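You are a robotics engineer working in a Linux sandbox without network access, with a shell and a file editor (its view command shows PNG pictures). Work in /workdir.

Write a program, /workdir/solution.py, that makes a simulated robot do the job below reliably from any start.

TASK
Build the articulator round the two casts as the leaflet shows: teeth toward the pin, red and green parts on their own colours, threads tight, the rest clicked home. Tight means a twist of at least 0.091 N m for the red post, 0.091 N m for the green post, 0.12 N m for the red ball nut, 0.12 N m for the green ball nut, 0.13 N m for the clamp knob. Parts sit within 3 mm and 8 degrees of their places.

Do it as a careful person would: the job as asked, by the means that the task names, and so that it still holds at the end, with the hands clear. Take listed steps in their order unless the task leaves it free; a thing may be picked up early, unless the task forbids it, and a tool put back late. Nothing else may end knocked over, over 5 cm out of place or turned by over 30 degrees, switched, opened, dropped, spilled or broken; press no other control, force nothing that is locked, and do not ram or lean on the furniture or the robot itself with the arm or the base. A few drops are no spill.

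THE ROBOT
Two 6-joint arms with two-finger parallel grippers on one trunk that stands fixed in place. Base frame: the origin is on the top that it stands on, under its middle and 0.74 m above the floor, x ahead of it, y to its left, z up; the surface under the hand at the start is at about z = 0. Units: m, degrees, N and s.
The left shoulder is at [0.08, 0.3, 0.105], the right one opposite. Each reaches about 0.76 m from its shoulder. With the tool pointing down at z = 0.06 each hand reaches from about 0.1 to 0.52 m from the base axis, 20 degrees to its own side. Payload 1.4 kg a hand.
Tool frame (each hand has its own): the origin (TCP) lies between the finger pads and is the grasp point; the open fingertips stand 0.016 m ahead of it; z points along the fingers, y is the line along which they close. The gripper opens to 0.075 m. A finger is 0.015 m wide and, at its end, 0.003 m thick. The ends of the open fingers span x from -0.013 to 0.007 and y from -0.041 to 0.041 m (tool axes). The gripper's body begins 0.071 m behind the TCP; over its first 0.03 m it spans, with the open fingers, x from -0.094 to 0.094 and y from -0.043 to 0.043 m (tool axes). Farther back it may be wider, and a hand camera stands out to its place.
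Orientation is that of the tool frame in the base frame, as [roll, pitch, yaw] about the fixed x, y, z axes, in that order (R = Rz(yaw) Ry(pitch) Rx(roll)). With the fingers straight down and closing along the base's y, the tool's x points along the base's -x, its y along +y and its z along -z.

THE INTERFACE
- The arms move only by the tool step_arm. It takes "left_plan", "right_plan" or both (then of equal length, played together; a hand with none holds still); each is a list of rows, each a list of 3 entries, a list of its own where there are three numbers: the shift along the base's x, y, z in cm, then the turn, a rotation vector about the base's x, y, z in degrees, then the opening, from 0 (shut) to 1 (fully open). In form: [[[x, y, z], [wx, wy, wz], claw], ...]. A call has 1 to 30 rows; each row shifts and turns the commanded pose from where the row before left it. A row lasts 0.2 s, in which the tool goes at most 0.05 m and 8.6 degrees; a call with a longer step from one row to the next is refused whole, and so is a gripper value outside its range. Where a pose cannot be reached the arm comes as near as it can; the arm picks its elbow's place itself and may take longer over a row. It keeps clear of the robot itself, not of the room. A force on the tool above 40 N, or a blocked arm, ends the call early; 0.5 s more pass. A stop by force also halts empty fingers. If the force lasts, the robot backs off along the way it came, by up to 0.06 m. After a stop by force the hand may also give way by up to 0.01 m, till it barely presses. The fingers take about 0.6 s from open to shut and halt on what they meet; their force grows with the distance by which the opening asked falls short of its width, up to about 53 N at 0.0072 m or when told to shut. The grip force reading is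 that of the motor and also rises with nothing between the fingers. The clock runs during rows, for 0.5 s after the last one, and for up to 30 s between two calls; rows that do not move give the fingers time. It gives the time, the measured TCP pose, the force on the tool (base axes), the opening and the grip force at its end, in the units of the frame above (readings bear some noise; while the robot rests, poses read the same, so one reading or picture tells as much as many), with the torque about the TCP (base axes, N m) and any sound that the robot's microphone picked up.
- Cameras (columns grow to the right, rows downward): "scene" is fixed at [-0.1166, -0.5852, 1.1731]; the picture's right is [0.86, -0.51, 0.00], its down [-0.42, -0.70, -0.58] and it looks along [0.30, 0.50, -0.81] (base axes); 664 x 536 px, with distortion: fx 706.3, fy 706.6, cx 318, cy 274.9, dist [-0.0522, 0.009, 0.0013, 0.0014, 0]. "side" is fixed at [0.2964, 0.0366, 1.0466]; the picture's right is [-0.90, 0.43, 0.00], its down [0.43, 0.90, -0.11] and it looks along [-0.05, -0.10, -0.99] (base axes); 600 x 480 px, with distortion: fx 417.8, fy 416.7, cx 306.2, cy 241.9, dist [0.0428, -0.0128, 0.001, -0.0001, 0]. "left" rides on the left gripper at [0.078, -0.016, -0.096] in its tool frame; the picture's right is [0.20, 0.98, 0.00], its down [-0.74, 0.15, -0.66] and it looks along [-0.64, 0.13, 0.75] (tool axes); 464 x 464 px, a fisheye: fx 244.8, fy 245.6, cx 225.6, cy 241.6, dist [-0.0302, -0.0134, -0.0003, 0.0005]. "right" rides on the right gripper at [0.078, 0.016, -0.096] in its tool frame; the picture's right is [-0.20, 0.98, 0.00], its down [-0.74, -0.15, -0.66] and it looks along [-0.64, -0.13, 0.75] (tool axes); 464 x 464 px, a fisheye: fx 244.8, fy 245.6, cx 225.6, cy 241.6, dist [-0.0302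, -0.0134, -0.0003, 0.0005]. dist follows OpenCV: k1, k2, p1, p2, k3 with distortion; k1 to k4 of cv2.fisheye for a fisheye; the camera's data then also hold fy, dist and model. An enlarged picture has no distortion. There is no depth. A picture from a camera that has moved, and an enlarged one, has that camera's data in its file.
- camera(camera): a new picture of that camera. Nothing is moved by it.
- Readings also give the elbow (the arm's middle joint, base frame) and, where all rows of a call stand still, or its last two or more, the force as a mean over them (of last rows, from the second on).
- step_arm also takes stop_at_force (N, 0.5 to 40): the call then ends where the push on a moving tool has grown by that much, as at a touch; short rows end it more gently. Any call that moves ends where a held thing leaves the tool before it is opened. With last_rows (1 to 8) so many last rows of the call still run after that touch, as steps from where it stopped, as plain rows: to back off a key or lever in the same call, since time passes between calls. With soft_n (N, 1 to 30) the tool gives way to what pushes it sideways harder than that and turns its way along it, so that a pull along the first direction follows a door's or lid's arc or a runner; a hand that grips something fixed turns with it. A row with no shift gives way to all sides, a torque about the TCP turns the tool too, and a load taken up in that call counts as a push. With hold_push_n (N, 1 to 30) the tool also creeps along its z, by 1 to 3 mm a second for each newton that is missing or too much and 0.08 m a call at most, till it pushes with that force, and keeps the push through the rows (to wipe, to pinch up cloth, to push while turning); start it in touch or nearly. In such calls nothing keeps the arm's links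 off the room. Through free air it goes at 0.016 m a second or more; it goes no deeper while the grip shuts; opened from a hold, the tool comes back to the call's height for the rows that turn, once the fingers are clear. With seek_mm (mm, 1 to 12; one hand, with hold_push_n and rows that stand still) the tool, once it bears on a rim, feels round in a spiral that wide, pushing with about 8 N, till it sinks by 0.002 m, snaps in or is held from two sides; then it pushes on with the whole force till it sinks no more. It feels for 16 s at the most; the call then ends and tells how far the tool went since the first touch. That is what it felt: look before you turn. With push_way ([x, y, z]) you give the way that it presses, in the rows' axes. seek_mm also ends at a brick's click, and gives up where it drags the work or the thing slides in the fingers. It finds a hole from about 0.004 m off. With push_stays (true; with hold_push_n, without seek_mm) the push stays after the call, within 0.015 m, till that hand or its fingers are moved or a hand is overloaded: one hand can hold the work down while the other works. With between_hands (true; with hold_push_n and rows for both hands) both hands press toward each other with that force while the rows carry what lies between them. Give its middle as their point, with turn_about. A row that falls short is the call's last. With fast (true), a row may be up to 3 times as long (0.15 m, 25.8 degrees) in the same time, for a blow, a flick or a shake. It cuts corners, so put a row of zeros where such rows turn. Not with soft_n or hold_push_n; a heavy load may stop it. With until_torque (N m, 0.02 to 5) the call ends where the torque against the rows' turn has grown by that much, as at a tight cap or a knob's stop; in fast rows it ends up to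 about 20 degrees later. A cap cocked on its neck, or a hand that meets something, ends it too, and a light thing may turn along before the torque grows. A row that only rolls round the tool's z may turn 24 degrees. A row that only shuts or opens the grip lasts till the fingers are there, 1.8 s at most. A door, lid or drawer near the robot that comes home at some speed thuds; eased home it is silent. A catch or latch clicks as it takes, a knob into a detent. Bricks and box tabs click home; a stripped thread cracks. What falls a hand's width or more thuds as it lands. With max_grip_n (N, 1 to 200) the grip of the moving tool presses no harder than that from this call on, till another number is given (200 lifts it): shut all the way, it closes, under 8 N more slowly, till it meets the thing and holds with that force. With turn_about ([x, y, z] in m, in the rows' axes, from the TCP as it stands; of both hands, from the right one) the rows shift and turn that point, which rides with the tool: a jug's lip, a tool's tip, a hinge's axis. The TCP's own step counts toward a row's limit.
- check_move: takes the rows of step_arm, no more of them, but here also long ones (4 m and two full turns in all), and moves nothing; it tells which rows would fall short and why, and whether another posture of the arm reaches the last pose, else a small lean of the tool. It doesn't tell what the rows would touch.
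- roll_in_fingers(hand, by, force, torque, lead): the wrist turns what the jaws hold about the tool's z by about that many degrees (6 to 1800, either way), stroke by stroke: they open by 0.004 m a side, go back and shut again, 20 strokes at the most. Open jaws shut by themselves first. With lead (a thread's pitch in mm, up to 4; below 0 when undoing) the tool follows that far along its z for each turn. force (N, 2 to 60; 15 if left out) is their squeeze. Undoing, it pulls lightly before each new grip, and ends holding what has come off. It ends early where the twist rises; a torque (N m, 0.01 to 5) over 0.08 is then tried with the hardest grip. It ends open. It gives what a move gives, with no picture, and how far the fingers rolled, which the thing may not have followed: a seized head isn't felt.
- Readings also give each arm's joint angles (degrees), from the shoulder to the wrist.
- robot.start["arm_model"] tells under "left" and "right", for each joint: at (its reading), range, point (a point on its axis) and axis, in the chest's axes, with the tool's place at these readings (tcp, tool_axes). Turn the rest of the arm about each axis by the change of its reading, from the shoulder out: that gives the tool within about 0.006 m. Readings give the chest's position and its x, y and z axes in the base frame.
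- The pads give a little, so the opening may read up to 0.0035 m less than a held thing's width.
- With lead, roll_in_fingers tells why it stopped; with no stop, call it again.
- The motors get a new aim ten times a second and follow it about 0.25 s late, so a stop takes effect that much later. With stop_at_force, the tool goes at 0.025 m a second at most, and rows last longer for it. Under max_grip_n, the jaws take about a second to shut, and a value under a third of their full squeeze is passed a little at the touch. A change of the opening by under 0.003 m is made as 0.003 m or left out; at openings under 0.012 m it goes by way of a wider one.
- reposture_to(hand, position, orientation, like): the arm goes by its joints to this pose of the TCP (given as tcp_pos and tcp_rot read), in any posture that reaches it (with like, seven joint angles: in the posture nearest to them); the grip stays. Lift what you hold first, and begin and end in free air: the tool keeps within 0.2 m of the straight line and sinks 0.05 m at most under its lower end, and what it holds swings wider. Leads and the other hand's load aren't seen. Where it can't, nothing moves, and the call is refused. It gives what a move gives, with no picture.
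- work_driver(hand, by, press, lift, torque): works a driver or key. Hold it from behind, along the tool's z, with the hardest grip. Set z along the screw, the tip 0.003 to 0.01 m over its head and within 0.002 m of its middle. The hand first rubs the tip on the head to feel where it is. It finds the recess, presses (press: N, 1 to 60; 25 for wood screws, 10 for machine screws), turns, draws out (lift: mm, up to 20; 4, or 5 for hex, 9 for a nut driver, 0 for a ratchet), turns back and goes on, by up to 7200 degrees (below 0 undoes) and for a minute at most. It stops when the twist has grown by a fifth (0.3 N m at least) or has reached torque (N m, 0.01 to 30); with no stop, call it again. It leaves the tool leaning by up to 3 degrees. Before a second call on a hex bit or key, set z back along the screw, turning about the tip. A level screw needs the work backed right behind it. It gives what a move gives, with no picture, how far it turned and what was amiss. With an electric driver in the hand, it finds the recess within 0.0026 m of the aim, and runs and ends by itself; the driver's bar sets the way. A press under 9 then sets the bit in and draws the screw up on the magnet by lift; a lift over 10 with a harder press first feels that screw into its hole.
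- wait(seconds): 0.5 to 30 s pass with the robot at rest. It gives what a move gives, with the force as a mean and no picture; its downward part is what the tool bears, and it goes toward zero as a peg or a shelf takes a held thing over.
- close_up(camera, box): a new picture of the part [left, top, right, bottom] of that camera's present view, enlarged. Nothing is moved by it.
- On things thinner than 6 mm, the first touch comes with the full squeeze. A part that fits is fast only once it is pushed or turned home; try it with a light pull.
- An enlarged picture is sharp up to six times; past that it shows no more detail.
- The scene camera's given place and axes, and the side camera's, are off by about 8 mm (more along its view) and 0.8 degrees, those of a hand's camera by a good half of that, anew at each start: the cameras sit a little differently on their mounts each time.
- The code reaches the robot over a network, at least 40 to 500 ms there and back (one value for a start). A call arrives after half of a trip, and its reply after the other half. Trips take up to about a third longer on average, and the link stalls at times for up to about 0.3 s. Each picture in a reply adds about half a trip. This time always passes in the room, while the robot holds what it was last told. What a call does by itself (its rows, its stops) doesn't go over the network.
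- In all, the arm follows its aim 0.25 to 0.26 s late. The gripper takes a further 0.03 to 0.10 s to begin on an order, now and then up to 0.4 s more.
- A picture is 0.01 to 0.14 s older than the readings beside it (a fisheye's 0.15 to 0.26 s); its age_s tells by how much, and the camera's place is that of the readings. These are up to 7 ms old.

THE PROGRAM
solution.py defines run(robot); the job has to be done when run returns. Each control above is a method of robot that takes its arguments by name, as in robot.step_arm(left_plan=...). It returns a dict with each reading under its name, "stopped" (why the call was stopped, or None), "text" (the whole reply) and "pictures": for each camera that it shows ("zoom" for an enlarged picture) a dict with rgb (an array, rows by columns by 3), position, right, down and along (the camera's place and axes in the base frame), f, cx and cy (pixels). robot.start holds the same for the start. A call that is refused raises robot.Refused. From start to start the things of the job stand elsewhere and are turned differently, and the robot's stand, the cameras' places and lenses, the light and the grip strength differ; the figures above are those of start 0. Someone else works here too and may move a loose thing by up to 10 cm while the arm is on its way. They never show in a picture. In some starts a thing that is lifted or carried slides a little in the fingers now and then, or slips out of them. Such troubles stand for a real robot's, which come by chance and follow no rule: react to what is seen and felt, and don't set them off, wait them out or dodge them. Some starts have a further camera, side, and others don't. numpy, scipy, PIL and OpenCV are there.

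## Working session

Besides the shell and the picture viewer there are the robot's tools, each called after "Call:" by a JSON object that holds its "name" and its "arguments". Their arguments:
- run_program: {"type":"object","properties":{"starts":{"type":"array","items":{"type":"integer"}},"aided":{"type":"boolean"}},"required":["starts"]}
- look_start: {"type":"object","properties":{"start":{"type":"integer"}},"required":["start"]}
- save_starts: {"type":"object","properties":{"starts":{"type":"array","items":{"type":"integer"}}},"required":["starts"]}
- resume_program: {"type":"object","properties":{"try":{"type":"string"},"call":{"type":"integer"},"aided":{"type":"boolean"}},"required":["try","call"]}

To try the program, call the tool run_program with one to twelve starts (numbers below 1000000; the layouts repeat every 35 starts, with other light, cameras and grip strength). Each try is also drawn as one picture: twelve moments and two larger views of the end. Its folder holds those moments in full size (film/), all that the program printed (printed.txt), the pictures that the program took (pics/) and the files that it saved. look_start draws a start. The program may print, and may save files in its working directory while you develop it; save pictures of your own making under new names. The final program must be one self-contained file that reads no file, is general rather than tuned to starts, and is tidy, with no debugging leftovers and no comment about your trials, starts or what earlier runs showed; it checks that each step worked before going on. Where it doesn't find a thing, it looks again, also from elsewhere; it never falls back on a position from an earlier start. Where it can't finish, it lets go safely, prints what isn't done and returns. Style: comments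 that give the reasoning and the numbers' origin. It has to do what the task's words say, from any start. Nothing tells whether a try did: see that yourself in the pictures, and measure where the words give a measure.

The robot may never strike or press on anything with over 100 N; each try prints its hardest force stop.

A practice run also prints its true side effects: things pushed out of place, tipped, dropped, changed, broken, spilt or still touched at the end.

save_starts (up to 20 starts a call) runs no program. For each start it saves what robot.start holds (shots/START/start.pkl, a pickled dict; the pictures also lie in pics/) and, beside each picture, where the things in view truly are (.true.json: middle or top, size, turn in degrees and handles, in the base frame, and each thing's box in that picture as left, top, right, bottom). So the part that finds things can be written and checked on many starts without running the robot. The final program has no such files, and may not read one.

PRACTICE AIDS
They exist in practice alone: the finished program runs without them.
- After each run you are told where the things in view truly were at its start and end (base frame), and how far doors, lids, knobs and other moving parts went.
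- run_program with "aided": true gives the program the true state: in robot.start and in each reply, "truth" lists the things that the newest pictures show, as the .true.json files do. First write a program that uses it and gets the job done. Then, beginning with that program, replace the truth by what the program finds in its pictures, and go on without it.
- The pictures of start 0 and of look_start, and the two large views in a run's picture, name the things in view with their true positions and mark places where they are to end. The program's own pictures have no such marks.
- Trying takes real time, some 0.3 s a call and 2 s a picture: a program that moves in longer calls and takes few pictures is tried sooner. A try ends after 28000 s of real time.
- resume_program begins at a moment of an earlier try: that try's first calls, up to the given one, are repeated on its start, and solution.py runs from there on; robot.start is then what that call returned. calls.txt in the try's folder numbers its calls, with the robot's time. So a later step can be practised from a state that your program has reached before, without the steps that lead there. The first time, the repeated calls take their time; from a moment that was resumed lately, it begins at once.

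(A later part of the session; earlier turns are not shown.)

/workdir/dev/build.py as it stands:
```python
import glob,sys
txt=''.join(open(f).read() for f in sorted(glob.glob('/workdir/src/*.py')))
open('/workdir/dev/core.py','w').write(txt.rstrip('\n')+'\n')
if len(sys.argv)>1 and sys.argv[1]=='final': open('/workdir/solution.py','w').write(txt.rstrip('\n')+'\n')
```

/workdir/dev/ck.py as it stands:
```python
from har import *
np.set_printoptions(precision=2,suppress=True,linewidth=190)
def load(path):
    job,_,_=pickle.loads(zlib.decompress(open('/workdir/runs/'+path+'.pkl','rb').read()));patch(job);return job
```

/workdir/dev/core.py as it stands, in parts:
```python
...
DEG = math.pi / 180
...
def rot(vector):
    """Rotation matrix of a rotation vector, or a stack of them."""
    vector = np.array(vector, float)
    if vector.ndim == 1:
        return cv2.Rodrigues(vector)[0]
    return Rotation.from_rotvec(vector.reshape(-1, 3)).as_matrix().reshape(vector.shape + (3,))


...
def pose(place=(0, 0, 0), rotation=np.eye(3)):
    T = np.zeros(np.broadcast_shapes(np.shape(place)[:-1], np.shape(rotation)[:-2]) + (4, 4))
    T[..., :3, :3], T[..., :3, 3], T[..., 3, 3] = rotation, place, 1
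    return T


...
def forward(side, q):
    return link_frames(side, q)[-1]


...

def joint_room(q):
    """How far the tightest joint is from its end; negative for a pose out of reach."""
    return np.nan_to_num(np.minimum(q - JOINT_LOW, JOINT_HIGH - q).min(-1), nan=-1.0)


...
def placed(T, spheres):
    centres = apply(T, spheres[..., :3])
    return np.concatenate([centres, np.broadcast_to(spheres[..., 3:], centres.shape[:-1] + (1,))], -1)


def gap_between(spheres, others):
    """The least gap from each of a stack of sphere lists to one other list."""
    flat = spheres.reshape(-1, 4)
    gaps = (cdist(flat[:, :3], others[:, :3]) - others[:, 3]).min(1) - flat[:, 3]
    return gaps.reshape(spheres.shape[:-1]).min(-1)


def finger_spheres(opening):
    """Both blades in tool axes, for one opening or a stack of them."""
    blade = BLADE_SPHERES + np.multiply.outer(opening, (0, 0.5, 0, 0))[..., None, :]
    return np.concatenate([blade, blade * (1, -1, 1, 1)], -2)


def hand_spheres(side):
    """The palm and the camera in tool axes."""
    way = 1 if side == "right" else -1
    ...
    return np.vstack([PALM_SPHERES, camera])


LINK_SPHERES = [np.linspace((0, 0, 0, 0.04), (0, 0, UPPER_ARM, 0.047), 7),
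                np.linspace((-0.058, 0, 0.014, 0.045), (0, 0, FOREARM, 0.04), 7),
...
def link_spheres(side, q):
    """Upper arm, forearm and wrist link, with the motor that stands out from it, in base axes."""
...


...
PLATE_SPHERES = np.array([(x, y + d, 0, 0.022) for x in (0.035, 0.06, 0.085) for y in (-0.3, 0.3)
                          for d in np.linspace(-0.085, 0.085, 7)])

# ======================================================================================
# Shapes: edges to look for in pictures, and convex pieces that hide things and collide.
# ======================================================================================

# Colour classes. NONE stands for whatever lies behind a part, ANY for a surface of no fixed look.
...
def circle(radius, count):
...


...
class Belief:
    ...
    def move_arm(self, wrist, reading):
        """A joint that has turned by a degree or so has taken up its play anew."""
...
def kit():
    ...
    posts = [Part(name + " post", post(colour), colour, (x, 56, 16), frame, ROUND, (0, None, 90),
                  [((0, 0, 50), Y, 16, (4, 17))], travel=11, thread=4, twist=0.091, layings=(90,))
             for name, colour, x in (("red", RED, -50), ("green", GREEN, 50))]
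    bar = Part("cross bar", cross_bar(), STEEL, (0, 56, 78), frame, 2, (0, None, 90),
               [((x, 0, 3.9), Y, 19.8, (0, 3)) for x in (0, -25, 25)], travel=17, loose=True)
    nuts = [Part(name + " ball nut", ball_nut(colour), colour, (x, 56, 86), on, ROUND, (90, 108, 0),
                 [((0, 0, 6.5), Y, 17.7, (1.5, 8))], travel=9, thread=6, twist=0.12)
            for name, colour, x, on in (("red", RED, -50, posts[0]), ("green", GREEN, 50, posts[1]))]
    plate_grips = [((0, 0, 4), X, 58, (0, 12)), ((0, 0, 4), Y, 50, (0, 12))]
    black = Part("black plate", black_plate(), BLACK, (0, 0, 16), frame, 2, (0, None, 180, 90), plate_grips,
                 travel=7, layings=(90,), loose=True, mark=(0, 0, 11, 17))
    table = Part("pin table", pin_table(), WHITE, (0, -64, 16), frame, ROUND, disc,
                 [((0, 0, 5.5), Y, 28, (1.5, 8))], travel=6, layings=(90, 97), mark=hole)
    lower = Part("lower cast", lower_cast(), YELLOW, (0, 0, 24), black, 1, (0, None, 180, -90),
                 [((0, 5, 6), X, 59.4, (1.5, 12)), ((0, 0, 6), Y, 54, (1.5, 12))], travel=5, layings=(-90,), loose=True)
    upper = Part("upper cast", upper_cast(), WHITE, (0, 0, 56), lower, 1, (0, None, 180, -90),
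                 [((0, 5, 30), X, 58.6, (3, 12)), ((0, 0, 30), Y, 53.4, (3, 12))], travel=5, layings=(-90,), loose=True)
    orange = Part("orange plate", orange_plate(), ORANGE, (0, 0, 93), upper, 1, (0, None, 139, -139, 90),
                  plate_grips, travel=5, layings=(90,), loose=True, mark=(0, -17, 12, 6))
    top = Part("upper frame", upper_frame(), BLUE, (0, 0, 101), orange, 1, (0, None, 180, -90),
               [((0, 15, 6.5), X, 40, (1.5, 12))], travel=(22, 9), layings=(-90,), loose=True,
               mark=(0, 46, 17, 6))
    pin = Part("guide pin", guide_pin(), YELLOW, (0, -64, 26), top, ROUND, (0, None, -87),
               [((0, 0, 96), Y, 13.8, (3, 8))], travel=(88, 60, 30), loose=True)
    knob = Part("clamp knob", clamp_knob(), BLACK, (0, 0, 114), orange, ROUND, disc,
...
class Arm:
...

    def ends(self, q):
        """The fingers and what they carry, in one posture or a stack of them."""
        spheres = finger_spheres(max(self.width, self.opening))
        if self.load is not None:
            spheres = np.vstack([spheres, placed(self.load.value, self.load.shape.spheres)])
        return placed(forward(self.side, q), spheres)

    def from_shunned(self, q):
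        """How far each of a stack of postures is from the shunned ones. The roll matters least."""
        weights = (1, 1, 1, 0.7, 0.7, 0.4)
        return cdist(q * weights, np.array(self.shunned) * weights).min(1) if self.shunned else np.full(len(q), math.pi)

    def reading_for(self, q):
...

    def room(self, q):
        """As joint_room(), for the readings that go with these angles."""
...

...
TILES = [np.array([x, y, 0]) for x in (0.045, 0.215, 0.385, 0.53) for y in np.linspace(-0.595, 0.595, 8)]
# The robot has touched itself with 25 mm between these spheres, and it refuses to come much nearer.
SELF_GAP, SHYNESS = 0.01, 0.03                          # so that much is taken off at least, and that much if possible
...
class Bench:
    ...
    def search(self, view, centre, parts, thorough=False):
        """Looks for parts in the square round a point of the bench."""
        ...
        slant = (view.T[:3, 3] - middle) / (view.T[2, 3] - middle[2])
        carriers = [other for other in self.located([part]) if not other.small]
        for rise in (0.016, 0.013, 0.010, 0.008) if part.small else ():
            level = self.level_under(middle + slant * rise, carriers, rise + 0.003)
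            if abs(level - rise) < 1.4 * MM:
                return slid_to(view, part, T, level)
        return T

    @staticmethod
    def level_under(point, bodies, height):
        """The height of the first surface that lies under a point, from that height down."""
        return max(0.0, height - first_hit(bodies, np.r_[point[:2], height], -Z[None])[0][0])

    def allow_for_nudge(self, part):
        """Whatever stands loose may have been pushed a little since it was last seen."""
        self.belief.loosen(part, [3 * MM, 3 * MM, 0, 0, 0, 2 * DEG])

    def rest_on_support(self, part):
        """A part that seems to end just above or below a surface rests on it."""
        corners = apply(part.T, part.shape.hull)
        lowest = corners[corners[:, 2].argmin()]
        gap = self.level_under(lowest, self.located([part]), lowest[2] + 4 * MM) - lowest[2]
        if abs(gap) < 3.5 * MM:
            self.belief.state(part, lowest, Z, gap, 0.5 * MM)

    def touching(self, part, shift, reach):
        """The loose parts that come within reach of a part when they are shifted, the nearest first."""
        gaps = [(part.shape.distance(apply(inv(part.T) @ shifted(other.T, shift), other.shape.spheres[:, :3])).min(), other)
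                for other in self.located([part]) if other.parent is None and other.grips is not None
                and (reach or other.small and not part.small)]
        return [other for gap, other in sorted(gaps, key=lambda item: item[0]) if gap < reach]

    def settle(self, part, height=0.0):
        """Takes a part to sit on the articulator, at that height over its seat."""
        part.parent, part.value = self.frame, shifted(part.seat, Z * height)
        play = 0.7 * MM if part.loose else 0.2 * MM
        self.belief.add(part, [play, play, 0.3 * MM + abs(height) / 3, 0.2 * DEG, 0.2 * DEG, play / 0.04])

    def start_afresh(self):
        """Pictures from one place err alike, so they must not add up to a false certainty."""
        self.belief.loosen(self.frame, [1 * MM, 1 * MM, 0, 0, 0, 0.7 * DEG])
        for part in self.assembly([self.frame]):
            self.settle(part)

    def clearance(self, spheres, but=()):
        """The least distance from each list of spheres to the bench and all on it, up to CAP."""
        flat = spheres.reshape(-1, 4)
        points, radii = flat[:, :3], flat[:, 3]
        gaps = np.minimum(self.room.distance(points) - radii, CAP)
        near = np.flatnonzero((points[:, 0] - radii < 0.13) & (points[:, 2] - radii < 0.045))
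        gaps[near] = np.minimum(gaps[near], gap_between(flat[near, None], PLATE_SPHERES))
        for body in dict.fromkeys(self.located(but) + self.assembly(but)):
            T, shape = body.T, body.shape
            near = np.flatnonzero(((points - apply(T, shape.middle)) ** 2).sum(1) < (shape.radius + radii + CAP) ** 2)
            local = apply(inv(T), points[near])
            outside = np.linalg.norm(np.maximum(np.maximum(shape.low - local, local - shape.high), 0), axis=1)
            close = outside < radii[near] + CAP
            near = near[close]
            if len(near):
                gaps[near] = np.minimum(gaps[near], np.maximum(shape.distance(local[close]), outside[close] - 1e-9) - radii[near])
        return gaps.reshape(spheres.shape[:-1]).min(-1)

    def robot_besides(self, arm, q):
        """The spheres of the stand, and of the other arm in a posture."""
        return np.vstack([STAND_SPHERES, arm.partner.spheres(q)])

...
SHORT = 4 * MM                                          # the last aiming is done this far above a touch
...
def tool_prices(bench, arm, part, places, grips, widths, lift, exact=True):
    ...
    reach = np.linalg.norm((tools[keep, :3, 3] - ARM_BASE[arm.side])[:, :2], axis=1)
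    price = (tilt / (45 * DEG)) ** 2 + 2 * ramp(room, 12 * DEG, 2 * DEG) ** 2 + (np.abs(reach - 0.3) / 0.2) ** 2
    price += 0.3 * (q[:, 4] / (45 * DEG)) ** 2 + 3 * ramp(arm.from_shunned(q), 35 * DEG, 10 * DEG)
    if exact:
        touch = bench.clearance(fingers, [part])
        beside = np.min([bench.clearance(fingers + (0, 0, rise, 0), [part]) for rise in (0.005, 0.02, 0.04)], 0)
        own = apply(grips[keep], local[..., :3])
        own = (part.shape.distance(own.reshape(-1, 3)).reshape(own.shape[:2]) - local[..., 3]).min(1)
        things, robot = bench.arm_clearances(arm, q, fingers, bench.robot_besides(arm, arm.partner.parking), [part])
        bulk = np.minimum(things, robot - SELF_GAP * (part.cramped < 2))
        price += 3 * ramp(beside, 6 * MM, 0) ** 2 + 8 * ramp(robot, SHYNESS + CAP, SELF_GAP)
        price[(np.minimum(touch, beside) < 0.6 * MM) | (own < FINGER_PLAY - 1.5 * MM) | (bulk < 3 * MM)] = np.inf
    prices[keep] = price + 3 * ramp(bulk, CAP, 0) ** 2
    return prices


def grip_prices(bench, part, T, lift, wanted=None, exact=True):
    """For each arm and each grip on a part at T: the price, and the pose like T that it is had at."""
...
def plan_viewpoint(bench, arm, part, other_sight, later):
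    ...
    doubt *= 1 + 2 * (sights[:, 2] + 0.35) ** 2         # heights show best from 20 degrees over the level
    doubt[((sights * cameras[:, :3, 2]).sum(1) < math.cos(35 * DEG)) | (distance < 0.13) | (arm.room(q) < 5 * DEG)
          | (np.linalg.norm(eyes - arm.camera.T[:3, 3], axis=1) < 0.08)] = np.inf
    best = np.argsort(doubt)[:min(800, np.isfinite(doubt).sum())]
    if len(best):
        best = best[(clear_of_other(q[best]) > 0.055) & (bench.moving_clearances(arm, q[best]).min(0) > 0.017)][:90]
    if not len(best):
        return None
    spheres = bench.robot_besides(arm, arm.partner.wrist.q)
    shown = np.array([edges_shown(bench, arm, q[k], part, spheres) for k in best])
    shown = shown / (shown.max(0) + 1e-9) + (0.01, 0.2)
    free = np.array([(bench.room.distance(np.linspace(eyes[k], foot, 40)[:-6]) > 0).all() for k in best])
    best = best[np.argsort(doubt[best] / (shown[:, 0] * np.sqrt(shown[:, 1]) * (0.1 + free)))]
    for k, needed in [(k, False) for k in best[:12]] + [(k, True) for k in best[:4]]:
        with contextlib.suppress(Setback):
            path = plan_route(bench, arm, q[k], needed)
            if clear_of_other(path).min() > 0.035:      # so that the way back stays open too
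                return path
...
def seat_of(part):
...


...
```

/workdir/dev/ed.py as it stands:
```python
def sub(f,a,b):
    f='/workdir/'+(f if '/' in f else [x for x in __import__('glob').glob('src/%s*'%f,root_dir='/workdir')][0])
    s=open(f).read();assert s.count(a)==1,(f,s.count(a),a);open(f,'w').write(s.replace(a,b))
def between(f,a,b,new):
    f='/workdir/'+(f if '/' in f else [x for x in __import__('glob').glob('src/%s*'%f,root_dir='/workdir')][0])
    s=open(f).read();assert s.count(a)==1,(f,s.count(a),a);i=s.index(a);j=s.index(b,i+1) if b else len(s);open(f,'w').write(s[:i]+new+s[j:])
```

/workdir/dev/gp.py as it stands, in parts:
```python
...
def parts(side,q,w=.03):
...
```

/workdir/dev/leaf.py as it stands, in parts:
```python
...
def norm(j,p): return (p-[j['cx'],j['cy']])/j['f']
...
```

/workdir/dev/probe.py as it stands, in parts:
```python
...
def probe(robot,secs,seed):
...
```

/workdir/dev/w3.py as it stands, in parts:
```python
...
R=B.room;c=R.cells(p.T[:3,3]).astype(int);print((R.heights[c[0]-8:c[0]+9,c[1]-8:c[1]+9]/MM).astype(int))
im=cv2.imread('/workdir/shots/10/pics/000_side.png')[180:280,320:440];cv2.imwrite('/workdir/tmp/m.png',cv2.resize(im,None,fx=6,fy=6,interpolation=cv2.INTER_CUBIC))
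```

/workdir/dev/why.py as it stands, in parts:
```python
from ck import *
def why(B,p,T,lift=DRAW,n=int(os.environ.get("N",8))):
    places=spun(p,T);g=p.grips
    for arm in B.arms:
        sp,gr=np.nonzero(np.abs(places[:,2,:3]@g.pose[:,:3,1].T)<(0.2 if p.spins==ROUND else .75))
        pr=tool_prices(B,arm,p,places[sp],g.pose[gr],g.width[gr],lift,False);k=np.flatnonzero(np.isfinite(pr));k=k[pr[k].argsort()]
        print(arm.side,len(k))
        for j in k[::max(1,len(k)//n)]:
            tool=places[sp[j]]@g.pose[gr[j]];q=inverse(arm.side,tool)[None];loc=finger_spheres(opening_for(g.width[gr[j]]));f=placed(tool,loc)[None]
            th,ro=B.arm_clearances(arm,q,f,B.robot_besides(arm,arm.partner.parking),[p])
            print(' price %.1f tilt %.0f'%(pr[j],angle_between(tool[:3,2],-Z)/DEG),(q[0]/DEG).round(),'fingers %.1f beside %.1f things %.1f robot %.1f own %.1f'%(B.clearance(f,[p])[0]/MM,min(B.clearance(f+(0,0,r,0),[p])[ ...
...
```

```bash
cd /workdir; cat tmp/p2_033.txt; grep -H "SURVEY" runs/033*/log.txt | grep "WRONG\| 0\.[0-3]" | cut -c1-30; cd dev; cat > pb.py <<'E'
from probe import *
np.set_printoptions(precision=2,suppress=True,linewidth=190)
def labels():
    o=[]
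    for s in(0,1):
        for side,w,n,seq,text,oq in pickle.load(open(f'/workdir/runs/034_start{s}/probe.pkl','rb')):
            m=re.search(r'short: row ([\d, ]+) \(row \d+: ([^;]*);',text);bad={int(x)-1 for x in m.group(1).split(',')} if m else set()
            if bad and min(bad)<n: 
                o.append((side,w,seq[min(bad)],2,m.group(2),oq));continue
            for k in range(n,len(seq),2):
                if k-1 in bad: break
                o.append((side,w,seq[k],int(k in bad),m.group(2) if m and k==min(bad) else '',oq))
    return o
def groups(side,q,w,oq):
    q=q[None];T=forward(side,q);hs=placed(T,hand_spheres(side))[0];f=placed(T,finger_spheres(w))[0];L=link_spheres(side,q)[0]
    oside='left' if side=='right' else 'right';n=len(STAND_SPHERES)-6;feet=STAND_SPHERES[n:]
    OL=link_spheres(oside,oq)
    A=dict(blade=f[f[:,3]<.012],fbase=f[f[:,3]>=.012],palm=hs[:20],motor=hs[20:23],cam=hs[23:24],stalk=hs[24:],wrist=L[14:],fore=L[7:14])
    Bs=dict(mastlow=STAND_SPHERES[:3],mast=STAND_SPHERES[3:n],ownfoot=feet[feet[:,1]*ARM_BASE[side][1]>0],otherfoot=feet[feet[:,1]*ARM_BASE[side][1]<0],ownupper=L[:7],ownfore=L[7:9],otherupper=OL[:7],otherfore=OL[7:],plate=PLATE_SPHERES)
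    return {(a,b):gap_between(x[None],y)[0] for a,x in A.items() for b,y in Bs.items() if not(a in('wrist','fore') and b in('ownupper','ownfore','ownfoot'))}
if __name__=='__main__':
    o=labels();import collections;print(len(o),collections.Counter((x[3],x[4]) for x in o))
    rows=[groups(x[0],x[2],x[1],x[5]) for x in o];keys=list(rows[0]);M=np.array([[r[k] for k in keys] for r in rows])/MM;y=np.array([x[3] for x in o])
    pickle.dump((o,keys,M,y),open('/workdir/tmp/pb.pkl','wb'))
    for j,k in enumerate(keys):
        sel=(M.argmin(1)==j)&(y<2)
        if sel.sum()>15: print(k,sel.sum(),' '.join('%d:%s'%(lo,'%.0f%%'%(100*y[s].mean()) if (s:=sel&(M[:,j]>=lo)&(M[:,j]<lo+8)).sum()>3 else '-') for lo in range(-16,50,8)))
E
python3 pb.py
```

```text
033_start12/ck_01 40s EARLY support pin <support pin>L* t23>23 | cross bar <clamp knob>L* t0>0,L t0>0 | green nut L* t26>30,L t38>52,v46/59,l200/0
033_start20/ck_01 43s red post R t0>0,v25/27,l200/0 | orange plate R t8>8,v41/93 | clamp knob R t15>15,shy-12,shy-10,r200/0
033_start22/ck_01 40s cross bar <support pin>R* t0>0,L t23>23 | upper cast R t23>22,v43/14 | guide pin R t30>30,v52/37
033_start28/ck_01 39s lower cast !UNSEEN | upper frame !UNSEEN
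033_start29/ck_01 38s red nut gw,R* t0>0,R t45>45,r200/7 | green nut R t36>60,shy-14,shy-13,r200/0
033_start30/ck_01 31s green nut L t38>53,v48/70,l200/0 | pin table gw,gw,gw,!NONE | support pin !UNSEEN,p7
033_start32/ck_01 41s EARLY cross bar <cross bar>R* t7>7 | EARLY green ball nut gw,gw,<red post>R* t0>0,gw,!NONE | EARLY pin table gw,gw | red nut R t43>52,v45/69,r200/0 | green nut !NONE,r200/0 | black plate R t39>37,shy-10 | pin table R t15>15,shy-26,shy-25 | support pin gw,gw,R* t30>30,R t45>45,p7
033_start33/ck_01 57s green post R t0>0,v23/28,l200/0 | cross bar R t0>0,v42/98
033_start34/ck_01 51s guide pin R t23>22,v41/86
033_start8/ck_01 48s cross bar <clamp knob>L* t0>0,L t0>0 | black plate R t1>0,v42/26 | pin table gw,L* t34>8,R t37>52 | guide pin R t30>30,v51/38
runs/033_start12/log.txt: 181.
runs/033_start22/log.txt: 177.
runs/033_start28/log.txt: 258.
runs/033_start30/log.txt: 167.
runs/033_start33/log.txt: 153.
runs/033_start8/log.txt: 163.6
20447 Counter({(0, ''): 17379, (1, "the arm would meet the robot's body"): 1708, (1, ''): 1114, (2, "the arm would meet the robot's body"): 207, (1, 'the arm would meet the other arm'): 39})
('blade', 'mastlow') 1283 -16:96% -8:82% 0:55% 8:16% 16:0% 24:0% 32:0% 40:0% 48:-
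('blade', 'mast') 64 -16:- -8:67% 0:50% 8:29% 16:0% 24:0% 32:0% 40:0% 48:-
('blade', 'ownfoot') 64 -16:- -8:70% 0:30% 8:20% 16:0% 24:0% 32:0% 40:0% 48:-
('blade', 'otherfoot') 451 -16:50% -8:54% 0:38% 8:17% 16:19% 24:4% 32:3% 40:0% 48:-
('blade', 'ownupper') 225 -16:100% -8:100% 0:67% 8:12% 16:5% 24:5% 32:0% 40:0% 48:-
('blade', 'otherupper') 138 -16:100% -8:50% 0:6% 8:0% 16:0% 24:0% 32:0% 40:0% 48:-
('blade', 'plate') 903 -16:85% -8:90% 0:71% 8:52% 16:35% 24:16% 32:7% 40:4% 48:-
('fbase', 'mastlow') 1426 -16:88% -8:71% 0:27% 8:6% 16:0% 24:0% 32:0% 40:0% 48:-
('fbase', 'mast') 154 -16:- -8:75% 0:76% 8:45% 16:0% 24:0% 32:0% 40:0% 48:-
('fbase', 'ownfoot') 82 -16:100% -8:50% 0:36% 8:31% 16:6% 24:0% 32:0% 40:0% 48:-
('fbase', 'otherfoot') 881 -16:69% -8:46% 0:33% 8:16% 16:7% 24:4% 32:1% 40:0% 48:-
('fbase', 'ownupper') 1102 -16:100% -8:100% 0:78% 8:16% 16:4% 24:2% 32:1% 40:0% 48:-
('fbase', 'otherupper') 103 -16:- -8:60% 0:0% 8:0% 16:0% 24:0% 32:0% 40:0% 48:-
('fbase', 'plate') 92 -16:100% -8:100% 0:71% 8:50% 16:63% 24:25% 32:6% 40:0% 48:-
('palm', 'mastlow') 1058 -16:75% -8:45% 0:18% 8:0% 16:1% 24:0% 32:0% 40:0% 48:-
('palm', 'mast') 204 -16:- -8:74% 0:28% 8:11% 16:0% 24:0% 32:0% 40:0% 48:-
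('palm', 'ownfoot') 20 -16:- -8:- 0:25% 8:- 16:- 24:0% 32:- 40:- 48:-
('palm', 'otherfoot') 359 -16:44% -8:53% 0:36% 8:15% 16:10% 24:0% 32:0% 40:0% 48:-
('palm', 'ownupper') 1416 -16:100% -8:85% 0:31% 8:7% 16:6% 24:1% 32:0% 40:0% 48:-
('palm', 'plate') 27 -16:- -8:- 0:- 8:62% 16:0% 24:0% 32:17% 40:- 48:-
('motor', 'mastlow') 128 -16:- -8:75% 0:42% 8:21% 16:0% 24:0% 32:0% 40:0% 48:-
('motor', 'mast') 28 -16:100% -8:- 0:- 8:20% 16:0% 24:0% 32:- 40:- 48:-
('motor', 'ownupper') 355 -16:100% -8:97% 0:26% 8:9% 16:6% 24:4% 32:0% 40:0% 48:0%
('cam', 'mastlow') 2256 -16:52% -8:28% 0:5% 8:1% 16:0% 24:0% 32:0% 40:0% 48:-
('cam', 'mast') 634 -16:67% -8:61% 0:33% 8:0% 16:0% 24:0% 32:0% 40:0% 48:-
('cam', 'ownfoot') 211 -16:100% -8:69% 0:40% 8:13% 16:3% 24:0% 32:0% 40:0% 48:-
('cam', 'otherfoot') 673 -16:13% -8:14% 0:1% 8:3% 16:0% 24:0% 32:0% 40:0% 48:-
('cam', 'ownupper') 4216 -16:94% -8:54% 0:7% 8:1% 16:1% 24:0% 32:0% 40:0% 48:-
('cam', 'otherupper') 71 -16:- -8:0% 0:0% 8:0% 16:12% 24:0% 32:0% 40:0% 48:-
('cam', 'plate') 160 -16:100% -8:56% 0:79% 8:57% 16:38% 24:11% 32:0% 40:14% 48:-
('stalk', 'ownupper') 16 -16:- -8:- 0:- 8:50% 16:- 24:- 32:- 40:- 48:-
('wrist', 'mastlow') 194 -16:90% -8:67% 0:15% 8:2% 16:9% 24:4% 32:0% 40:0% 48:-
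('wrist', 'mast') 248 -16:100% -8:90% 0:73% 8:14% 16:9% 24:0% 32:0% 40:0% 48:-
('wrist', 'otherfoot') 399 -16:50% -8:41% 0:26% 8:20% 16:12% 24:6% 32:0% 40:0% 48:-
('wrist', 'otherupper') 431 -16:79% -8:42% 0:19% 8:22% 16:3% 24:2% 32:0% 40:0% 48:-
('fore', 'mast') 132 -16:100% -8:100% 0:53% 8:14% 16:11% 24:0% 32:0% 40:0% 48:-
```

```bash
cd /workdir/dev; cat > pb2.py <<'E'
from pb import *
o,keys,M,y=pickle.load(open('/workdir/tmp/pb.pkl','rb'))
S=[]
for x in o:
    if x[3]==0:
        T=forward(x[0],x[2]);s=np.vstack([placed(T,finger_spheres(x[1])[:40:4]),placed(T,finger_spheres(x[1])[3:40:4]),placed(T,finger_spheres(x[1])[45:85:4]),placed(T,finger_spheres(x[1])[48:85:4])]);s[:,1]=np.abs(s[:,1]);S.append(s)
S=np.vstack(S)/MM;print(len(S))
ims=[]
for z0,z1 in((0,15),(15,30),(30,45),(45,60),(60,80),(80,100),(100,125),(125,150)):
    im=np.full((520,320,3),255,np.uint8)
    for p in S[(S[:,2]>=z0)&(S[:,2]<z1)]: cv2.circle(im,(int(p[0]+120),int(p[1])),max(1,int(p[3])),(170,170,170),-1)
    for sp,c in((STAND_SPHERES,(0,0,255)),(PLATE_SPHERES,(255,0,0))):
        for p in sp/MM:
            r=p[3]**2-(p[2]-(z0+z1)/2)**2
            if r>0: cv2.circle(im,(int(p[0]+120),int(p[1])),int(r**.5),c,1)
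    cv2.putText(im,'z%d-%d'%(z0,z1),(5,510),0,.6,(0,0,0));ims.append(im)
cv2.imwrite('/workdir/tmp/m.png',np.vstack([np.hstack(ims[:4]),np.hstack(ims[4:])]))
E
python3 pb2.py
```

```text
695160
```

View /workdir/tmp/m.png

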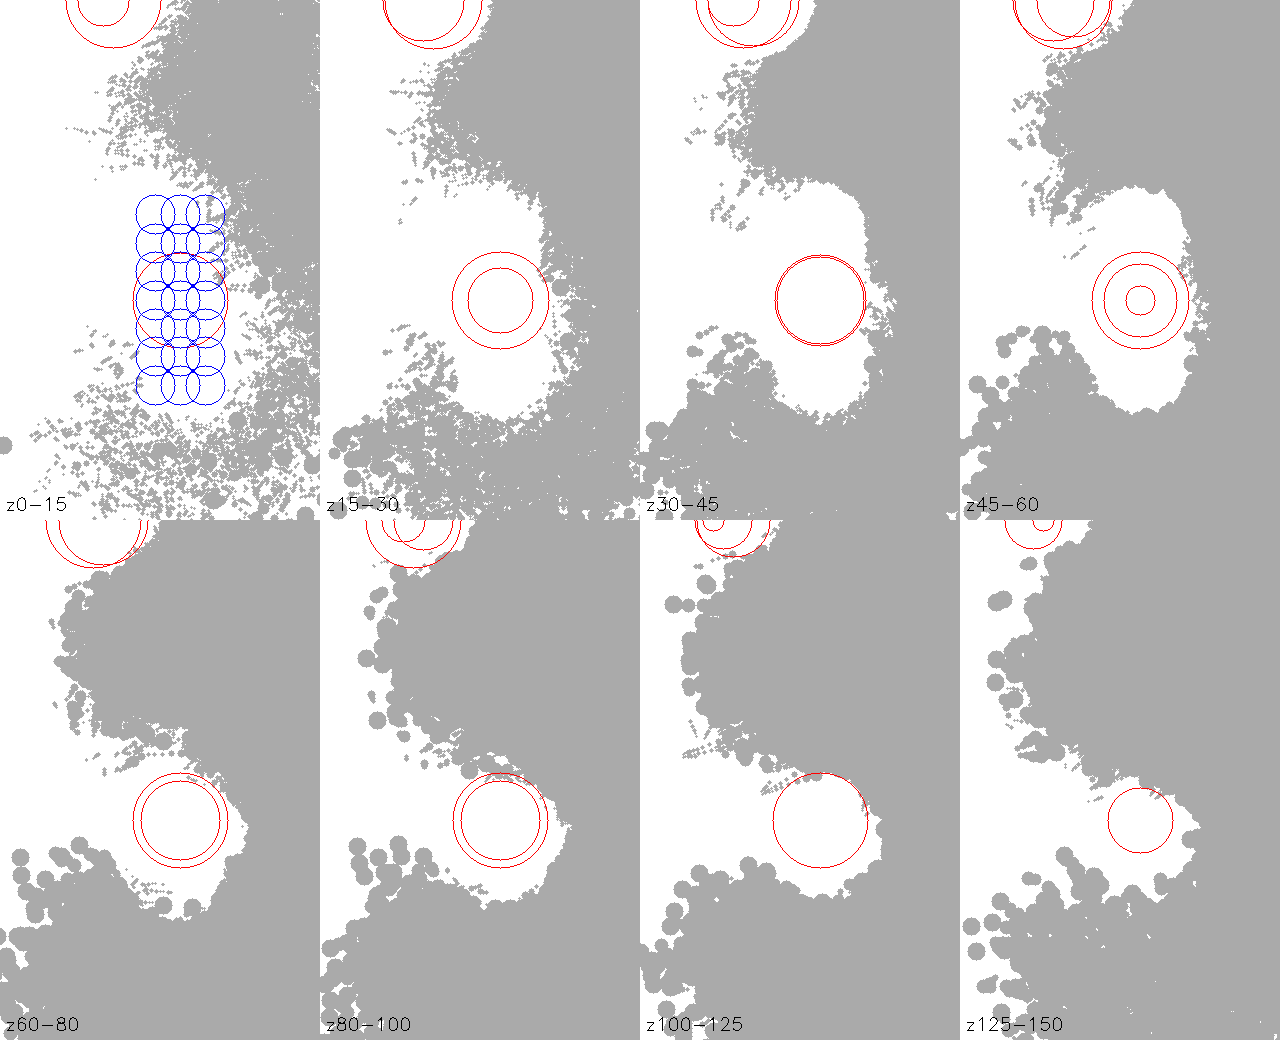

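```bash
cd /workdir/dev; cat > pb3.py <<'E'
from pb import *
from scipy.optimize import minimize
o,keys,M,y=pickle.load(open('/workdir/tmp/pb.pkl','rb'))
keep=np.flatnonzero((y<2));rng=np.random.default_rng(0);keep=keep[(y[keep]==1)|(rng.random(len(keep))<.4)];o=[o[k] for k in keep];y=y[keep];M=M[keep]
sub=np.r_[0,3,12,15,20,23,28,30,31,32,34,35,36,37,38,39,40,42,44];sub=np.r_[sub,sub+45]
S=[];U=[];OU=[]
for x in o:
    T=forward(x[0],x[2]);L=link_spheres(x[0],x[2]);m=(1,1 if x[0]=='left' else -1,1,1)
    S.append(np.vstack([placed(T,finger_spheres(x[1])[sub]),placed(T,hand_spheres(x[0])),L[7:]])*m);U.append(L[[0,6]]*m);OU.append(link_spheres('left' if x[0]=='right' else 'right',x[5])[[0,6]]*m)
S=np.array(S,np.float32)*1000;U=np.array(U,np.float32)*1000;OU=np.array(OU,np.float32)*1000
n=len(sub);grp=np.r_[np.where(S[0,:n,3]<12,0,1),[2]*20,[3]*3,4,[5]*4,[7]*7,[6]*3];names='blade fbase palm motor cam stalk wrist fore'.split()
P=S[...,:3];R=S[...,3]
def seg(a,b,P=P):
    a=np.asarray(a,np.float32);b=np.asarray(b,np.float32);d=b-a;t=(((P-a)*d).sum(-1)/(d*d).sum(-1)).clip(0,1);return np.linalg.norm(P-a-t[...,None]*d,axis=-1)
Pa=P.copy();Pa[...,1]=np.abs(Pa[...,1])
def gmin(D): return np.stack([(D-R)[:,grp==g].min(1) for g in range(8)],1)
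own=seg(U[:,None,0,:3],U[:,None,1,:3]);own[:,grp>=6]=999;own=gmin(own);oth=gmin(seg(OU[:,None,0,:3],OU[:,None,1,:3]))
mast=gmin(seg((0,0,0),(-297,0,900)))
import functools
@functools.lru_cache(50)
def cap(a,b,mirror): return gmin(seg(a,b,Pa if mirror else P))
p0=dict(cz=30,cl=70,cr=47,cx=60,fr=45,fz=100,mr=32,bx=0,bz=30,br=55,up=43,ou=43,blade=0,fbase=0,palm=0,motor=0,cam=0,stalk=0,wrist=0,fore=0)
def gap(p,each=False):
    m=np.array([p[k] for k in names])
    G=np.array([cap((p['cx'],300-p['cl'],p['cz']),(p['cx'],300+p['cl'],p['cz']),1)-p['cr'],cap((60,300,0),(60,300,p['fz']),1)-p['fr'],mast-p['mr'],cap((p['bx'],0,0),(p['bx'],0,p['bz']),0)-p['br'],own-p['up'],oth-p['ou']])-m
    return G if each else G.min((0,2))
def loss(p): return np.logaddexp(0,np.where(y,1,-1)*gap(p)/3).mean()
p=dict(p0);best=loss(p)
for step in(8,4,2,2,1,1):
    for it in range(3):
        for k in p:
            if k=='palm': continue
            for s in(step,-step):
                while 1:
                    q=dict(p);q[k]+=s
                    if q['bz']<1 or q['fz']<1: break
                    l=loss(q)
                    if l<best-1e-5: best,p=l,q
                    else: break
    print(step,round(best,4),p,flush=True)
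g=gap(p);print(' '.join('%d:%.0f%%(%d)'%(lo,100*y[s].mean(),s.sum()) for lo in range(-16,30,4) if (s:=(g>=lo)&(g<lo+4)).any()))
G=gap(p,True);a=G.min(2).argmin(0);b=G.min(0).argmin(1)
import collections;print(collections.Counter((a[k],names[b[k]]) for k in np.flatnonzero((g>8)&(y==1))))
E
timeout 550 python3 pb3.py
```

```text
8 0.1778 {'cz': 30, 'cl': 70, 'cr': 47, 'cx': 60, 'fr': 37, 'fz': 100, 'mr': 40, 'bx': 0, 'bz': 30, 'br': 55, 'up': 43, 'ou': 35, 'blade': 0, 'fbase': 0, 'palm': 0, 'motor': 0, 'cam': -8, 'stalk': 0, 'wrist': 0, 'fore': 0}
4 0.165 {'cz': 30, 'cl': 70, 'cr': 47, 'cx': 60, 'fr': 45, 'fz': 72, 'mr': 40, 'bx': 0, 'bz': 42, 'br': 51, 'up': 47, 'ou': 39, 'blade': 0, 'fbase': 0, 'palm': 0, 'motor': 0, 'cam': -8, 'stalk': 0, 'wrist': 0, 'fore': -4}
2 0.1589 {'cz': 26, 'cl': 72, 'cr': 47, 'cx': 60, 'fr': 45, 'fz': 70, 'mr': 40, 'bx': -4, 'bz': 44, 'br': 51, 'up': 45, 'ou': 37, 'blade': 2, 'fbase': 2, 'palm': 0, 'motor': 2, 'cam': -6, 'stalk': 2, 'wrist': 0, 'fore': -4}
2 0.1585 {'cz': 26, 'cl': 72, 'cr': 47, 'cx': 60, 'fr': 45, 'fz': 68, 'mr': 38, 'bx': -4, 'bz': 42, 'br': 51, 'up': 45, 'ou': 37, 'blade': 2, 'fbase': 2, 'palm': 0, 'motor': 2, 'cam': -6, 'stalk': 2, 'wrist': 2, 'fore': -2}
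1 0.157 {'cz': 25, 'cl': 71, 'cr': 47, 'cx': 60, 'fr': 44, 'fz': 68, 'mr': 39, 'bx': -4, 'bz': 41, 'br': 51, 'up': 44, 'ou': 37, 'blade': 3, 'fbase': 3, 'palm': 0, 'motor': 3, 'cam': -6, 'stalk': 2, 'wrist': 1, 'fore': -3}
1 0.157 {'cz': 25, 'cl': 71, 'cr': 47, 'cx': 60, 'fr': 44, 'fz': 68, 'mr': 39, 'bx': -4, 'bz': 41, 'br': 51, 'up': 44, 'ou': 37, 'blade': 3, 'fbase': 3, 'palm': 0, 'motor': 3, 'cam': -6, 'stalk': 2, 'wrist': 1, 'fore': -3}
-16:97%(361) -12:94%(570) -8:88%(675) -4:70%(685) 0:35%(593) 4:9%(568) 8:1%(596) 12:0%(645) 16:0%(622) 20:0%(602) 24:0%(697) 28:0%(589)
Counter({(np.int64(5), 'fbase'): 1, (np.int64(1), 'cam'): 1, (np.int64(0), 'blade'): 1, (np.int64(4), 'cam'): 1, (np.int64(2), 'cam'): 1, (np.int64(5), 'cam'): 1, (np.int64(1), 'blade'): 1, (np.int64(0), 'fbase'): 1, (np.int64(0), 'cam'): 1, (np.int64(2), 'wrist'): 1, (np.int64(4), 'motor'): 1, (np.int64(2), 'fbase'): 1})
```

```bash
cd /workdir; sed -n 1,200p src/36_belief* | grep -n "class Wrist" -A42; python3 - <<'E'
import sys;sys.path.insert(0,'/workdir/dev')
from ed import *
# wrist near the axis of joint 1
sub('20','''    """How far the tightest joint is from its end; negative for a pose out of reach."""
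    return np.nan_to_num(np.minimum(q - JOINT_LOW, JOINT_HIGH - q).min(-1), nan=-1.0)
''','''    """How far the tightest joint is from its end; negative for a pose out of reach."""
    return np.nan_to_num(np.minimum(np.minimum(q - JOINT_LOW, JOINT_HIGH - q).min(-1), 4 * wrist_room(q)), nan=-1.0)
''')
sub('20','''def joint_room(q):''','''def wrist_room(q):
    """Within 0.04 m of the axis of joint 1, a small step of the wrist swings the whole arm round."""
    leans = np.cumsum(q[..., 1:4], -1) - (0, FOREARM_KINK, 0)
    return SHOULDER_OUT + np.sin(leans) @ (UPPER_ARM, FOREARM, WRIST) - 0.04


def joint_room(q):''')
sub('22','''                          for d in np.linspace(-0.085, 0.085, 7)])''','''                          for d in np.linspace(-0.085, 0.085, 7)])
# The robot treats them as thicker: this shape was fitted, to about 6 mm, to the poses that check_move refuses.
KEEP_OUT = np.array([(-0.33 * z, 0, z, 0.041) for z in np.arange(0.05, 0.7, 0.03)]
                    + [(-0.004, 0, z, 0.054) for z in (0.01, 0.04)]
                    + [(0.06, y + d, 0.025, 0.05) for y in (-0.3, 0.3) for d in np.linspace(-0.071, 0.071, 7)]
                    + [(0.06, y, z, 0.047) for y in (-0.3, 0.3) for z in (0.05, 0.07)])''')
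sub('22','np.linspace((0, 0, 0, 0.04), (0, 0, UPPER_ARM, 0.047), 7)','np.linspace((0, 0, 0, 0.047), (0, 0, UPPER_ARM, 0.047), 7)')
between('50','    def ends(self, q):','    def from_shunned','''    def own_ends(self):
        """The fingers and what they carry, in tool axes."""
        spheres = finger_spheres(max(self.width, self.opening))
        return spheres if self.load is None else np.vstack([spheres, placed(self.load.value, self.load.shape.spheres)])

    def ends(self, q):
        return placed(forward(self.side, q), self.own_ends())

''')
between('64','# The robot has touched itself','CAP = ','''SELF_GAP, SHYNESS = 3 * MM, 15 * MM                     # the extra room left to the robot: at least, and if possible
''')
sub('64','''        near = np.flatnonzero((points[:, 0] - radii < 0.13) & (points[:, 2] - radii < 0.045))
        gaps[near] = np.minimum(gaps[near], gap_between(flat[near, None], PLATE_SPHERES))
''','')
between('64','    def robot_besides',None,'''    @staticmethod
    def robot_besides(arm, q):
        """The spheres of the stand, and of the other arm in a posture, whose place is less sure."""
        return np.vstack([KEEP_OUT, np.vstack([arm.partner.spheres(q), arm.partner.ends(q)[::4]]) + (0, 0, 0, 0.01)])

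    def arm_clearances(self, arm, q, ends, robot, but):
        """For a stack of postures, and the spheres of the fingers in tool axes: how far the hand and the
        links are from all things, and how far they and the fingers are from the robot. The robot goes by
        its readings when it refuses a pose, so it must keep clear of itself by these too."""
        gaps = []
        for angles in (q - arm.wrist.value[:6], q):
            tools, links = forward(arm.side, angles), link_spheres(arm.side, angles)
            hand, tips = placed(tools, hand_spheres(arm.side)), placed(tools, ends[..., ::3, :])
            outer = np.concatenate([hand, links[:, 4:]], 1)
            gaps += [gap_between(outer, robot), gap_between(tips, robot)]
        for spheres, own in ((hand, links[:, :9]), (tips, links[:, :7])):
            gaps.append((np.linalg.norm(spheres[:, :, None, :3] - own[:, None, :, :3], axis=3)
                         - spheres[:, :, None, 3] - own[:, None, :, 3]).min((1, 2)))
        return self.clearance(outer, but), np.min(gaps, 0)

    def moving_clearances(self, arm, q):
        """For a stack of postures: how far an arm and its load are from all things, and how far from
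        where the robot might stop them for its own sake, or has done so."""
        robot = self.robot_besides(arm, arm.partner.wrist.q)
        things, robot = self.arm_clearances(arm, q, arm.own_ends(), robot, [arm.load])
        return np.array([np.min([things, robot - SELF_GAP, self.clearance(arm.ends(q), [arm.load]), wrist_room(q)], 0),
                         np.minimum(robot - SHYNESS, 0.1 * (arm.from_shunned(q) - 8 * DEG)).clip(None, CAP)])
''')
sub('66','''        things, robot = bench.arm_clearances(arm, q, fingers, bench.robot_besides(arm, arm.partner.parking), [part])
        bulk = np.minimum(things, robot - SELF_GAP * (part.cramped < 2))''','''        things, robot = bench.arm_clearances(arm, q, local, bench.robot_besides(arm, arm.partner.parking), [part])
        bulk = np.minimum(things, robot - SELF_GAP)''')
sub('66','''    spheres = bench.robot_besides(arm, arm.partner.wrist.q)
    shown''','''    spheres = np.vstack([STAND_SPHERES, arm.partner.spheres(arm.partner.wrist.q)])
    shown''')
E
grep -n "class Wrist" -A42 src/*.py | head -60
```

```text
44:class Wrist(Node):
45-    """The true tool pose of an arm. Its unknowns are six joint offsets, six amounts of play, and
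46-    how far joints 2 to 4 sag under the arm's weight (radians per N m)."""
47-
48-    # The offsets are the task's "2 to 6 degrees"; play and sag were measured against a fixed part.
49-    PLAY = np.array([0.16, 0.1, 0.12, 0.1, 0.1, 0.16]) * DEG
50-    SPREAD = np.r_[np.array([1.2, 1.2, 1.5, 2.0, 1.5, 3.0]) * DEG, PLAY, np.array([0.1, 0.25, 0.4]) * DEG]
51-    USUAL_TORQUES = (7.0, 4.7, 0.0)                     # over the middle of the bench
52-
53-    def __init__(self, side, reading):
54-        super().__init__(np.r_[np.zeros(12), np.array([0.05, 0.3, 0.3]) * DEG])
55-        self.side, self.reading = side, reading
56-        self.cache = None, None, None
57-
58-    def error(self, reading):
59-        """True joint angles less the read ones."""
60-        error = self.value[:6] + self.value[6:12]
61-        error[1:4] += self.value[12:] * (weight_torques(reading) - self.USUAL_TORQUES)
62-        return error
63-
64-    @property
65-    def q(self):
66-        return self.reading + self.error(self.reading)
67-
68-    @property
69-    def T(self):
70-        if self.cache[0] is not self.value or self.cache[1] is not self.reading:
71-            self.cache = self.value, self.reading, forward(self.side, self.q)
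72-        return self.cache[2]
73-
74-    def changed(self, value, step):
75-        return value + step
76-
77-    def twists(self):
78-        joints = twist_from_step(self.T) @ jacobian(self.side, self.q)
79-        return np.c_[joints, joints, joints[:, 1:4] * (weight_torques(self.reading) - self.USUAL_TORQUES)]
80-
81-
82-class Belief:
83-    """Evidence is first proposed, which moves the nodes, and then either accepted or rejected."""
84-
85-    def __init__(self):
86-        self.slots, self.covariance = {}, np.zeros((0, 0))
src/36_belief.py:44:class Wrist(Node):
src/36_belief.py-45-    """The true tool pose of an arm. Its unknowns are six joint offsets, six amounts of play, and
src/36_belief.py-46-    how far joints 2 to 4 sag under the arm's weight (radians per N m)."""
src/36_belief.py-47-
src/36_belief.py-48-    # The offsets are the task's "2 to 6 degrees"; play and sag were measured against a fixed part.
src/36_belief.py-49-    PLAY = np.array([0.16, 0.1, 0.12, 0.1, 0.1, 0.16]) * DEG
src/36_belief.py-50-    SPREAD = np.r_[np.array([1.2, 1.2, 1.5, 2.0, 1.5, 3.0]) * DEG, PLAY, np.array([0.1, 0.25, 0.4]) * DEG]
src/36_belief.py-51-    USUAL_TORQUES = (7.0, 4.7, 0.0)                     # over the middle of the bench
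src/36_belief.py-52-
src/36_belief.py-53-    def __init__(self, side, reading):
src/36_belief.py-54-        super().__init__(np.r_[np.zeros(12), np.array([0.05, 0.3, 0.3]) * DEG])
src/36_belief.py-55-        self.side, self.reading = side, reading
src/36_belief.py-56-        self.cache = None, None, None
src/36_belief.py-57-
src/36_belief.py-58-    def error(self, reading):
src/36_belief.py-59-        """True joint angles less the read ones."""
src/36_belief.py-60-        error = self.value[:6] + self.value[6:12]
src/36_belief.py-61-        error[1:4] += self.value[12:] * (weight_torques(reading) - self.USUAL_TORQUES)
src/36_belief.py-62-        return error
src/36_belief.py-63-
src/36_belief.py-64-    @property
src/36_belief.py-65-    def q(self):
src/36_belief.py-66-        return self.reading + self.error(self.reading)
src/36_belief.py-67-
src/36_belief.py-68-    @property
src/36_belief.py-69-    def T(self):
src/36_belief.py-70-        if self.cache[0] is not self.value or self.cache[1] is not self.reading:
src/36_belief.py-71-            self.cache = self.value, self.reading, forward(self.side, self.q)
src/36_belief.py-72-        return self.cache[2]
src/36_belief.py-73-
src/36_belief.py-74-    def changed(self, value, step):
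src/36_belief.py-75-        return value + step
src/36_belief.py-76-
src/36_belief.py-77-    def twists(self):
src/36_belief.py-78-        joints = twist_from_step(self.T) @ jacobian(self.side, self.q)
src/36_belief.py-79-        return np.c_[joints, joints, joints[:, 1:4] * (weight_torques(self.reading) - self.USUAL_TORQUES)]
src/36_belief.py-80-
src/36_belief.py-81-
src/36_belief.py-82-class Belief:
src/36_belief.py-83-    """Evidence is first proposed, which moves the nodes, and then either accepted or rejected."""
src/36_belief.py-84-
src/36_belief.py-85-    def __init__(self):
src/36_belief.py-86-        self.slots, self.covariance = {}, np.zeros((0, 0))
```

```bash
cd /workdir; python3 - <<'E'
import sys;sys.path.insert(0,'/workdir/dev')
from ed import *
sub('38','''    plate_grips = [((0, 0, 4), X, 58, (0, 12)), ((0, 0, 4), Y, 50, (0, 12))]
''','''    plate_grips = [((0, 0, 4), line, width, (0, 12)) for line, width in ((X, 58), (Y, 50), (X + Y, 65), (Y - X, 65))]
    cast_faces = [(0, 5, X, 59.4), (0, 0, Y, 54), (6.5, 0, (0.63, 0.77, 0), 62.7), (-6.5, 0, (-0.63, 0.77, 0), 62.7)]
''')
sub('38','''                 [((0, 5, 6), X, 59.4, (1.5, 12)), ((0, 0, 6), Y, 54, (1.5, 12))], travel=5, layings=(-90,), loose=True)''','''                 [((x, y, 6), line, width, (1.5, 12)) for x, y, line, width in cast_faces],
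                 travel=5, layings=(-90,), loose=True)''')
sub('38','''                 [((0, 5, 30), X, 58.6, (3, 12)), ((0, 0, 30), Y, 53.4, (3, 12))], travel=5, layings=(-90,), loose=True)''','''                 [((x, y, 30), line, width - 0.8, (3, 12)) for x, y, line, width in cast_faces],
                 travel=5, layings=(-90,), loose=True)''')
E
python3 dev/build.py; cd dev; sed -i 's/th,ro=B.arm_clearances(arm,q,f,/th,ro=B.arm_clearances(arm,q,loc,/' why.py; cat > sm.py <<'E'
# seat prices for frame poses on an empty bench
from ck import *
job=load('032_start19/ck_01');B=job.bench;B.room.field=None
for p in B.things: p.score=0
B.frame.score=1;B.frame.home=True
for a in B.arms: B.belief.move_arm(a.wrist,a.reading_for(a.parking));a.wrist.value=a.wrist.value*0
def prices(x,y,yaw):
    B.frame.value=pose((x,y,0),rot(Z*yaw*DEG))@pose(-B.frame.shape.middle*(1,1,0));o=[]
    for p in B.parts[1:]: p.home=False
    for k,p in enumerate(B.parts[1:],1):
        if k in(6,7,8,9,10,11,12,15):
            g=grip_prices(B,p,seat_of(p),p.travel+SHORT)[0]+(leans(p.grips)/(22*DEG))**2+p.grips.price;o.append(g.min())
        p.parent,p.value,p.home=B.frame,p.seat,True
    return np.array(o)
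if __name__=='__main__':
  for x,y,yaw in eval(sys.argv[1]): print(x,y,yaw,prices(x/1e3,y/1e3,yaw).round(1),flush=True)
E
time python3 sm.py "[(x,y,w) for x,y in((253,-261),(277,239),(300,-270),(300,130),(250,30),(210,77)) for w in(-70,-80,-90,-105,-120)]+[(182,37,-154),(182,37,-175),(276,24,86),(276,24,66),(250,126,-4),(250,126,-24)]"
```

```text
253 -261 -70 [1.6 1.1 1.6 0.3 0.4 1.8 9.6 0.5]
253 -261 -80 [2.4 1.2 1.8 0.3 0.4 1.8 9.4 0.5]
253 -261 -90 [1.7 1.1 1.9 0.3 0.4 1.8 9.3 0.5]
253 -261 -105 [1.7 1.  1.9 0.3 0.4 1.8 7.3 0.5]
253 -261 -120 [1.7 0.9 1.9 0.3 0.4 1.8 5.2 0.5]
277 239 -70 [1.3 0.8 1.5 0.2 0.3 1.7 3.6 0.5]
277 239 -80 [1.3 0.8 1.5 0.2 0.3 1.7 3.9 0.5]
277 239 -90 [1.3 0.8 1.5 0.2 0.3 1.7 4.  0.5]
277 239 -105 [3.1 0.9 1.7 0.2 0.3 1.7 4.5 0.5]
277 239 -120 [1.7 0.8 1.8 0.2 0.3 1.7 3.9 0.5]
300 -270 -70 [1.4 0.7 1.5 0.1 0.2 1.6 3.5 0.5]
300 -270 -80 [2.8 0.8 1.7 0.1 0.2 1.6 3.5 0.5]
300 -270 -90 [2.1 0.8 1.8 0.1 0.2 1.6 3.4 0.5]
300 -270 -105 [1.6 0.7 1.8 0.1 0.2 1.6 3.2 0.5]
300 -270 -120 [1.6 0.7 1.8 0.1 0.2 1.6 2.7 0.5]
300 130 -70 [1.2 0.4 1.2 0.  0.1 1.6 1.8 0.5]
300 130 -80 [1.2 0.5 1.4 0.  0.1 1.6 1.8 0.5]
300 130 -90 [1.2 0.5 1.4 0.1 0.1 1.6 1.8 0.5]
300 130 -105 [1.2 0.5 1.2 0.1 0.1 1.6 1.9 0.5]
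300 130 -120 [3.1 0.5 1.6 0.1 0.1 1.6 1.9 0.6]
250 30 -70 [0.5 0.4 0.1 0.1 0.2 0.8 1.7 0.5]
250 30 -80 [0.6 0.4 0.2 0.1 0.2 0.7 1.7 0.5]
250 30 -90 [1.2 0.4 1.1 0.1 0.2 1.6 1.7 0.5]
250 30 -105 [0.6 0.4 0.2 0.1 0.2 1.5 1.7 0.6]
250 30 -120 [0.6 0.4 0.2 0.1 0.2 1.6 1.7 0.7]
210 77 -70 [0.5 0.5 0.1 0.1 0.2 0.5 1.8 0.6]
210 77 -80 [0.5 0.5 0.1 0.1 0.2 0.5 1.8 0.5]
210 77 -90 [0.7 0.5 0.4 0.1 0.2 1.5 1.9 0.5]
210 77 -105 [0.7 0.5 0.3 0.1 0.2 1.6 2.  0.5]
210 77 -120 [0.7 0.6 0.3 0.1 0.2 1.6 2.1 0.5]
182 37 -154 [0.5 0.5 0.1 0.  0.1 0.9 2.  0.6]
182 37 -175 [0.5 0.5 0.1 0.  0.1 0.7 1.9 0.5]
276 24 86 [0.5 0.6 0.1 0.1 0.2 0.8 2.2 0.5]
276 24 66 [0.5 0.7 0.1 0.1 0.3 0.7 2.5 0.5]
250 126 -4 [0.5 0.4 0.1 0.1 0.2 0.6 1.7 0.8]
250 126 -24 [0.5 0.4 0.1 0.1 0.2 0.6 1.7 0.8]
real	1m31.790s
user	1m28.371s
sys	0m2.438s
```

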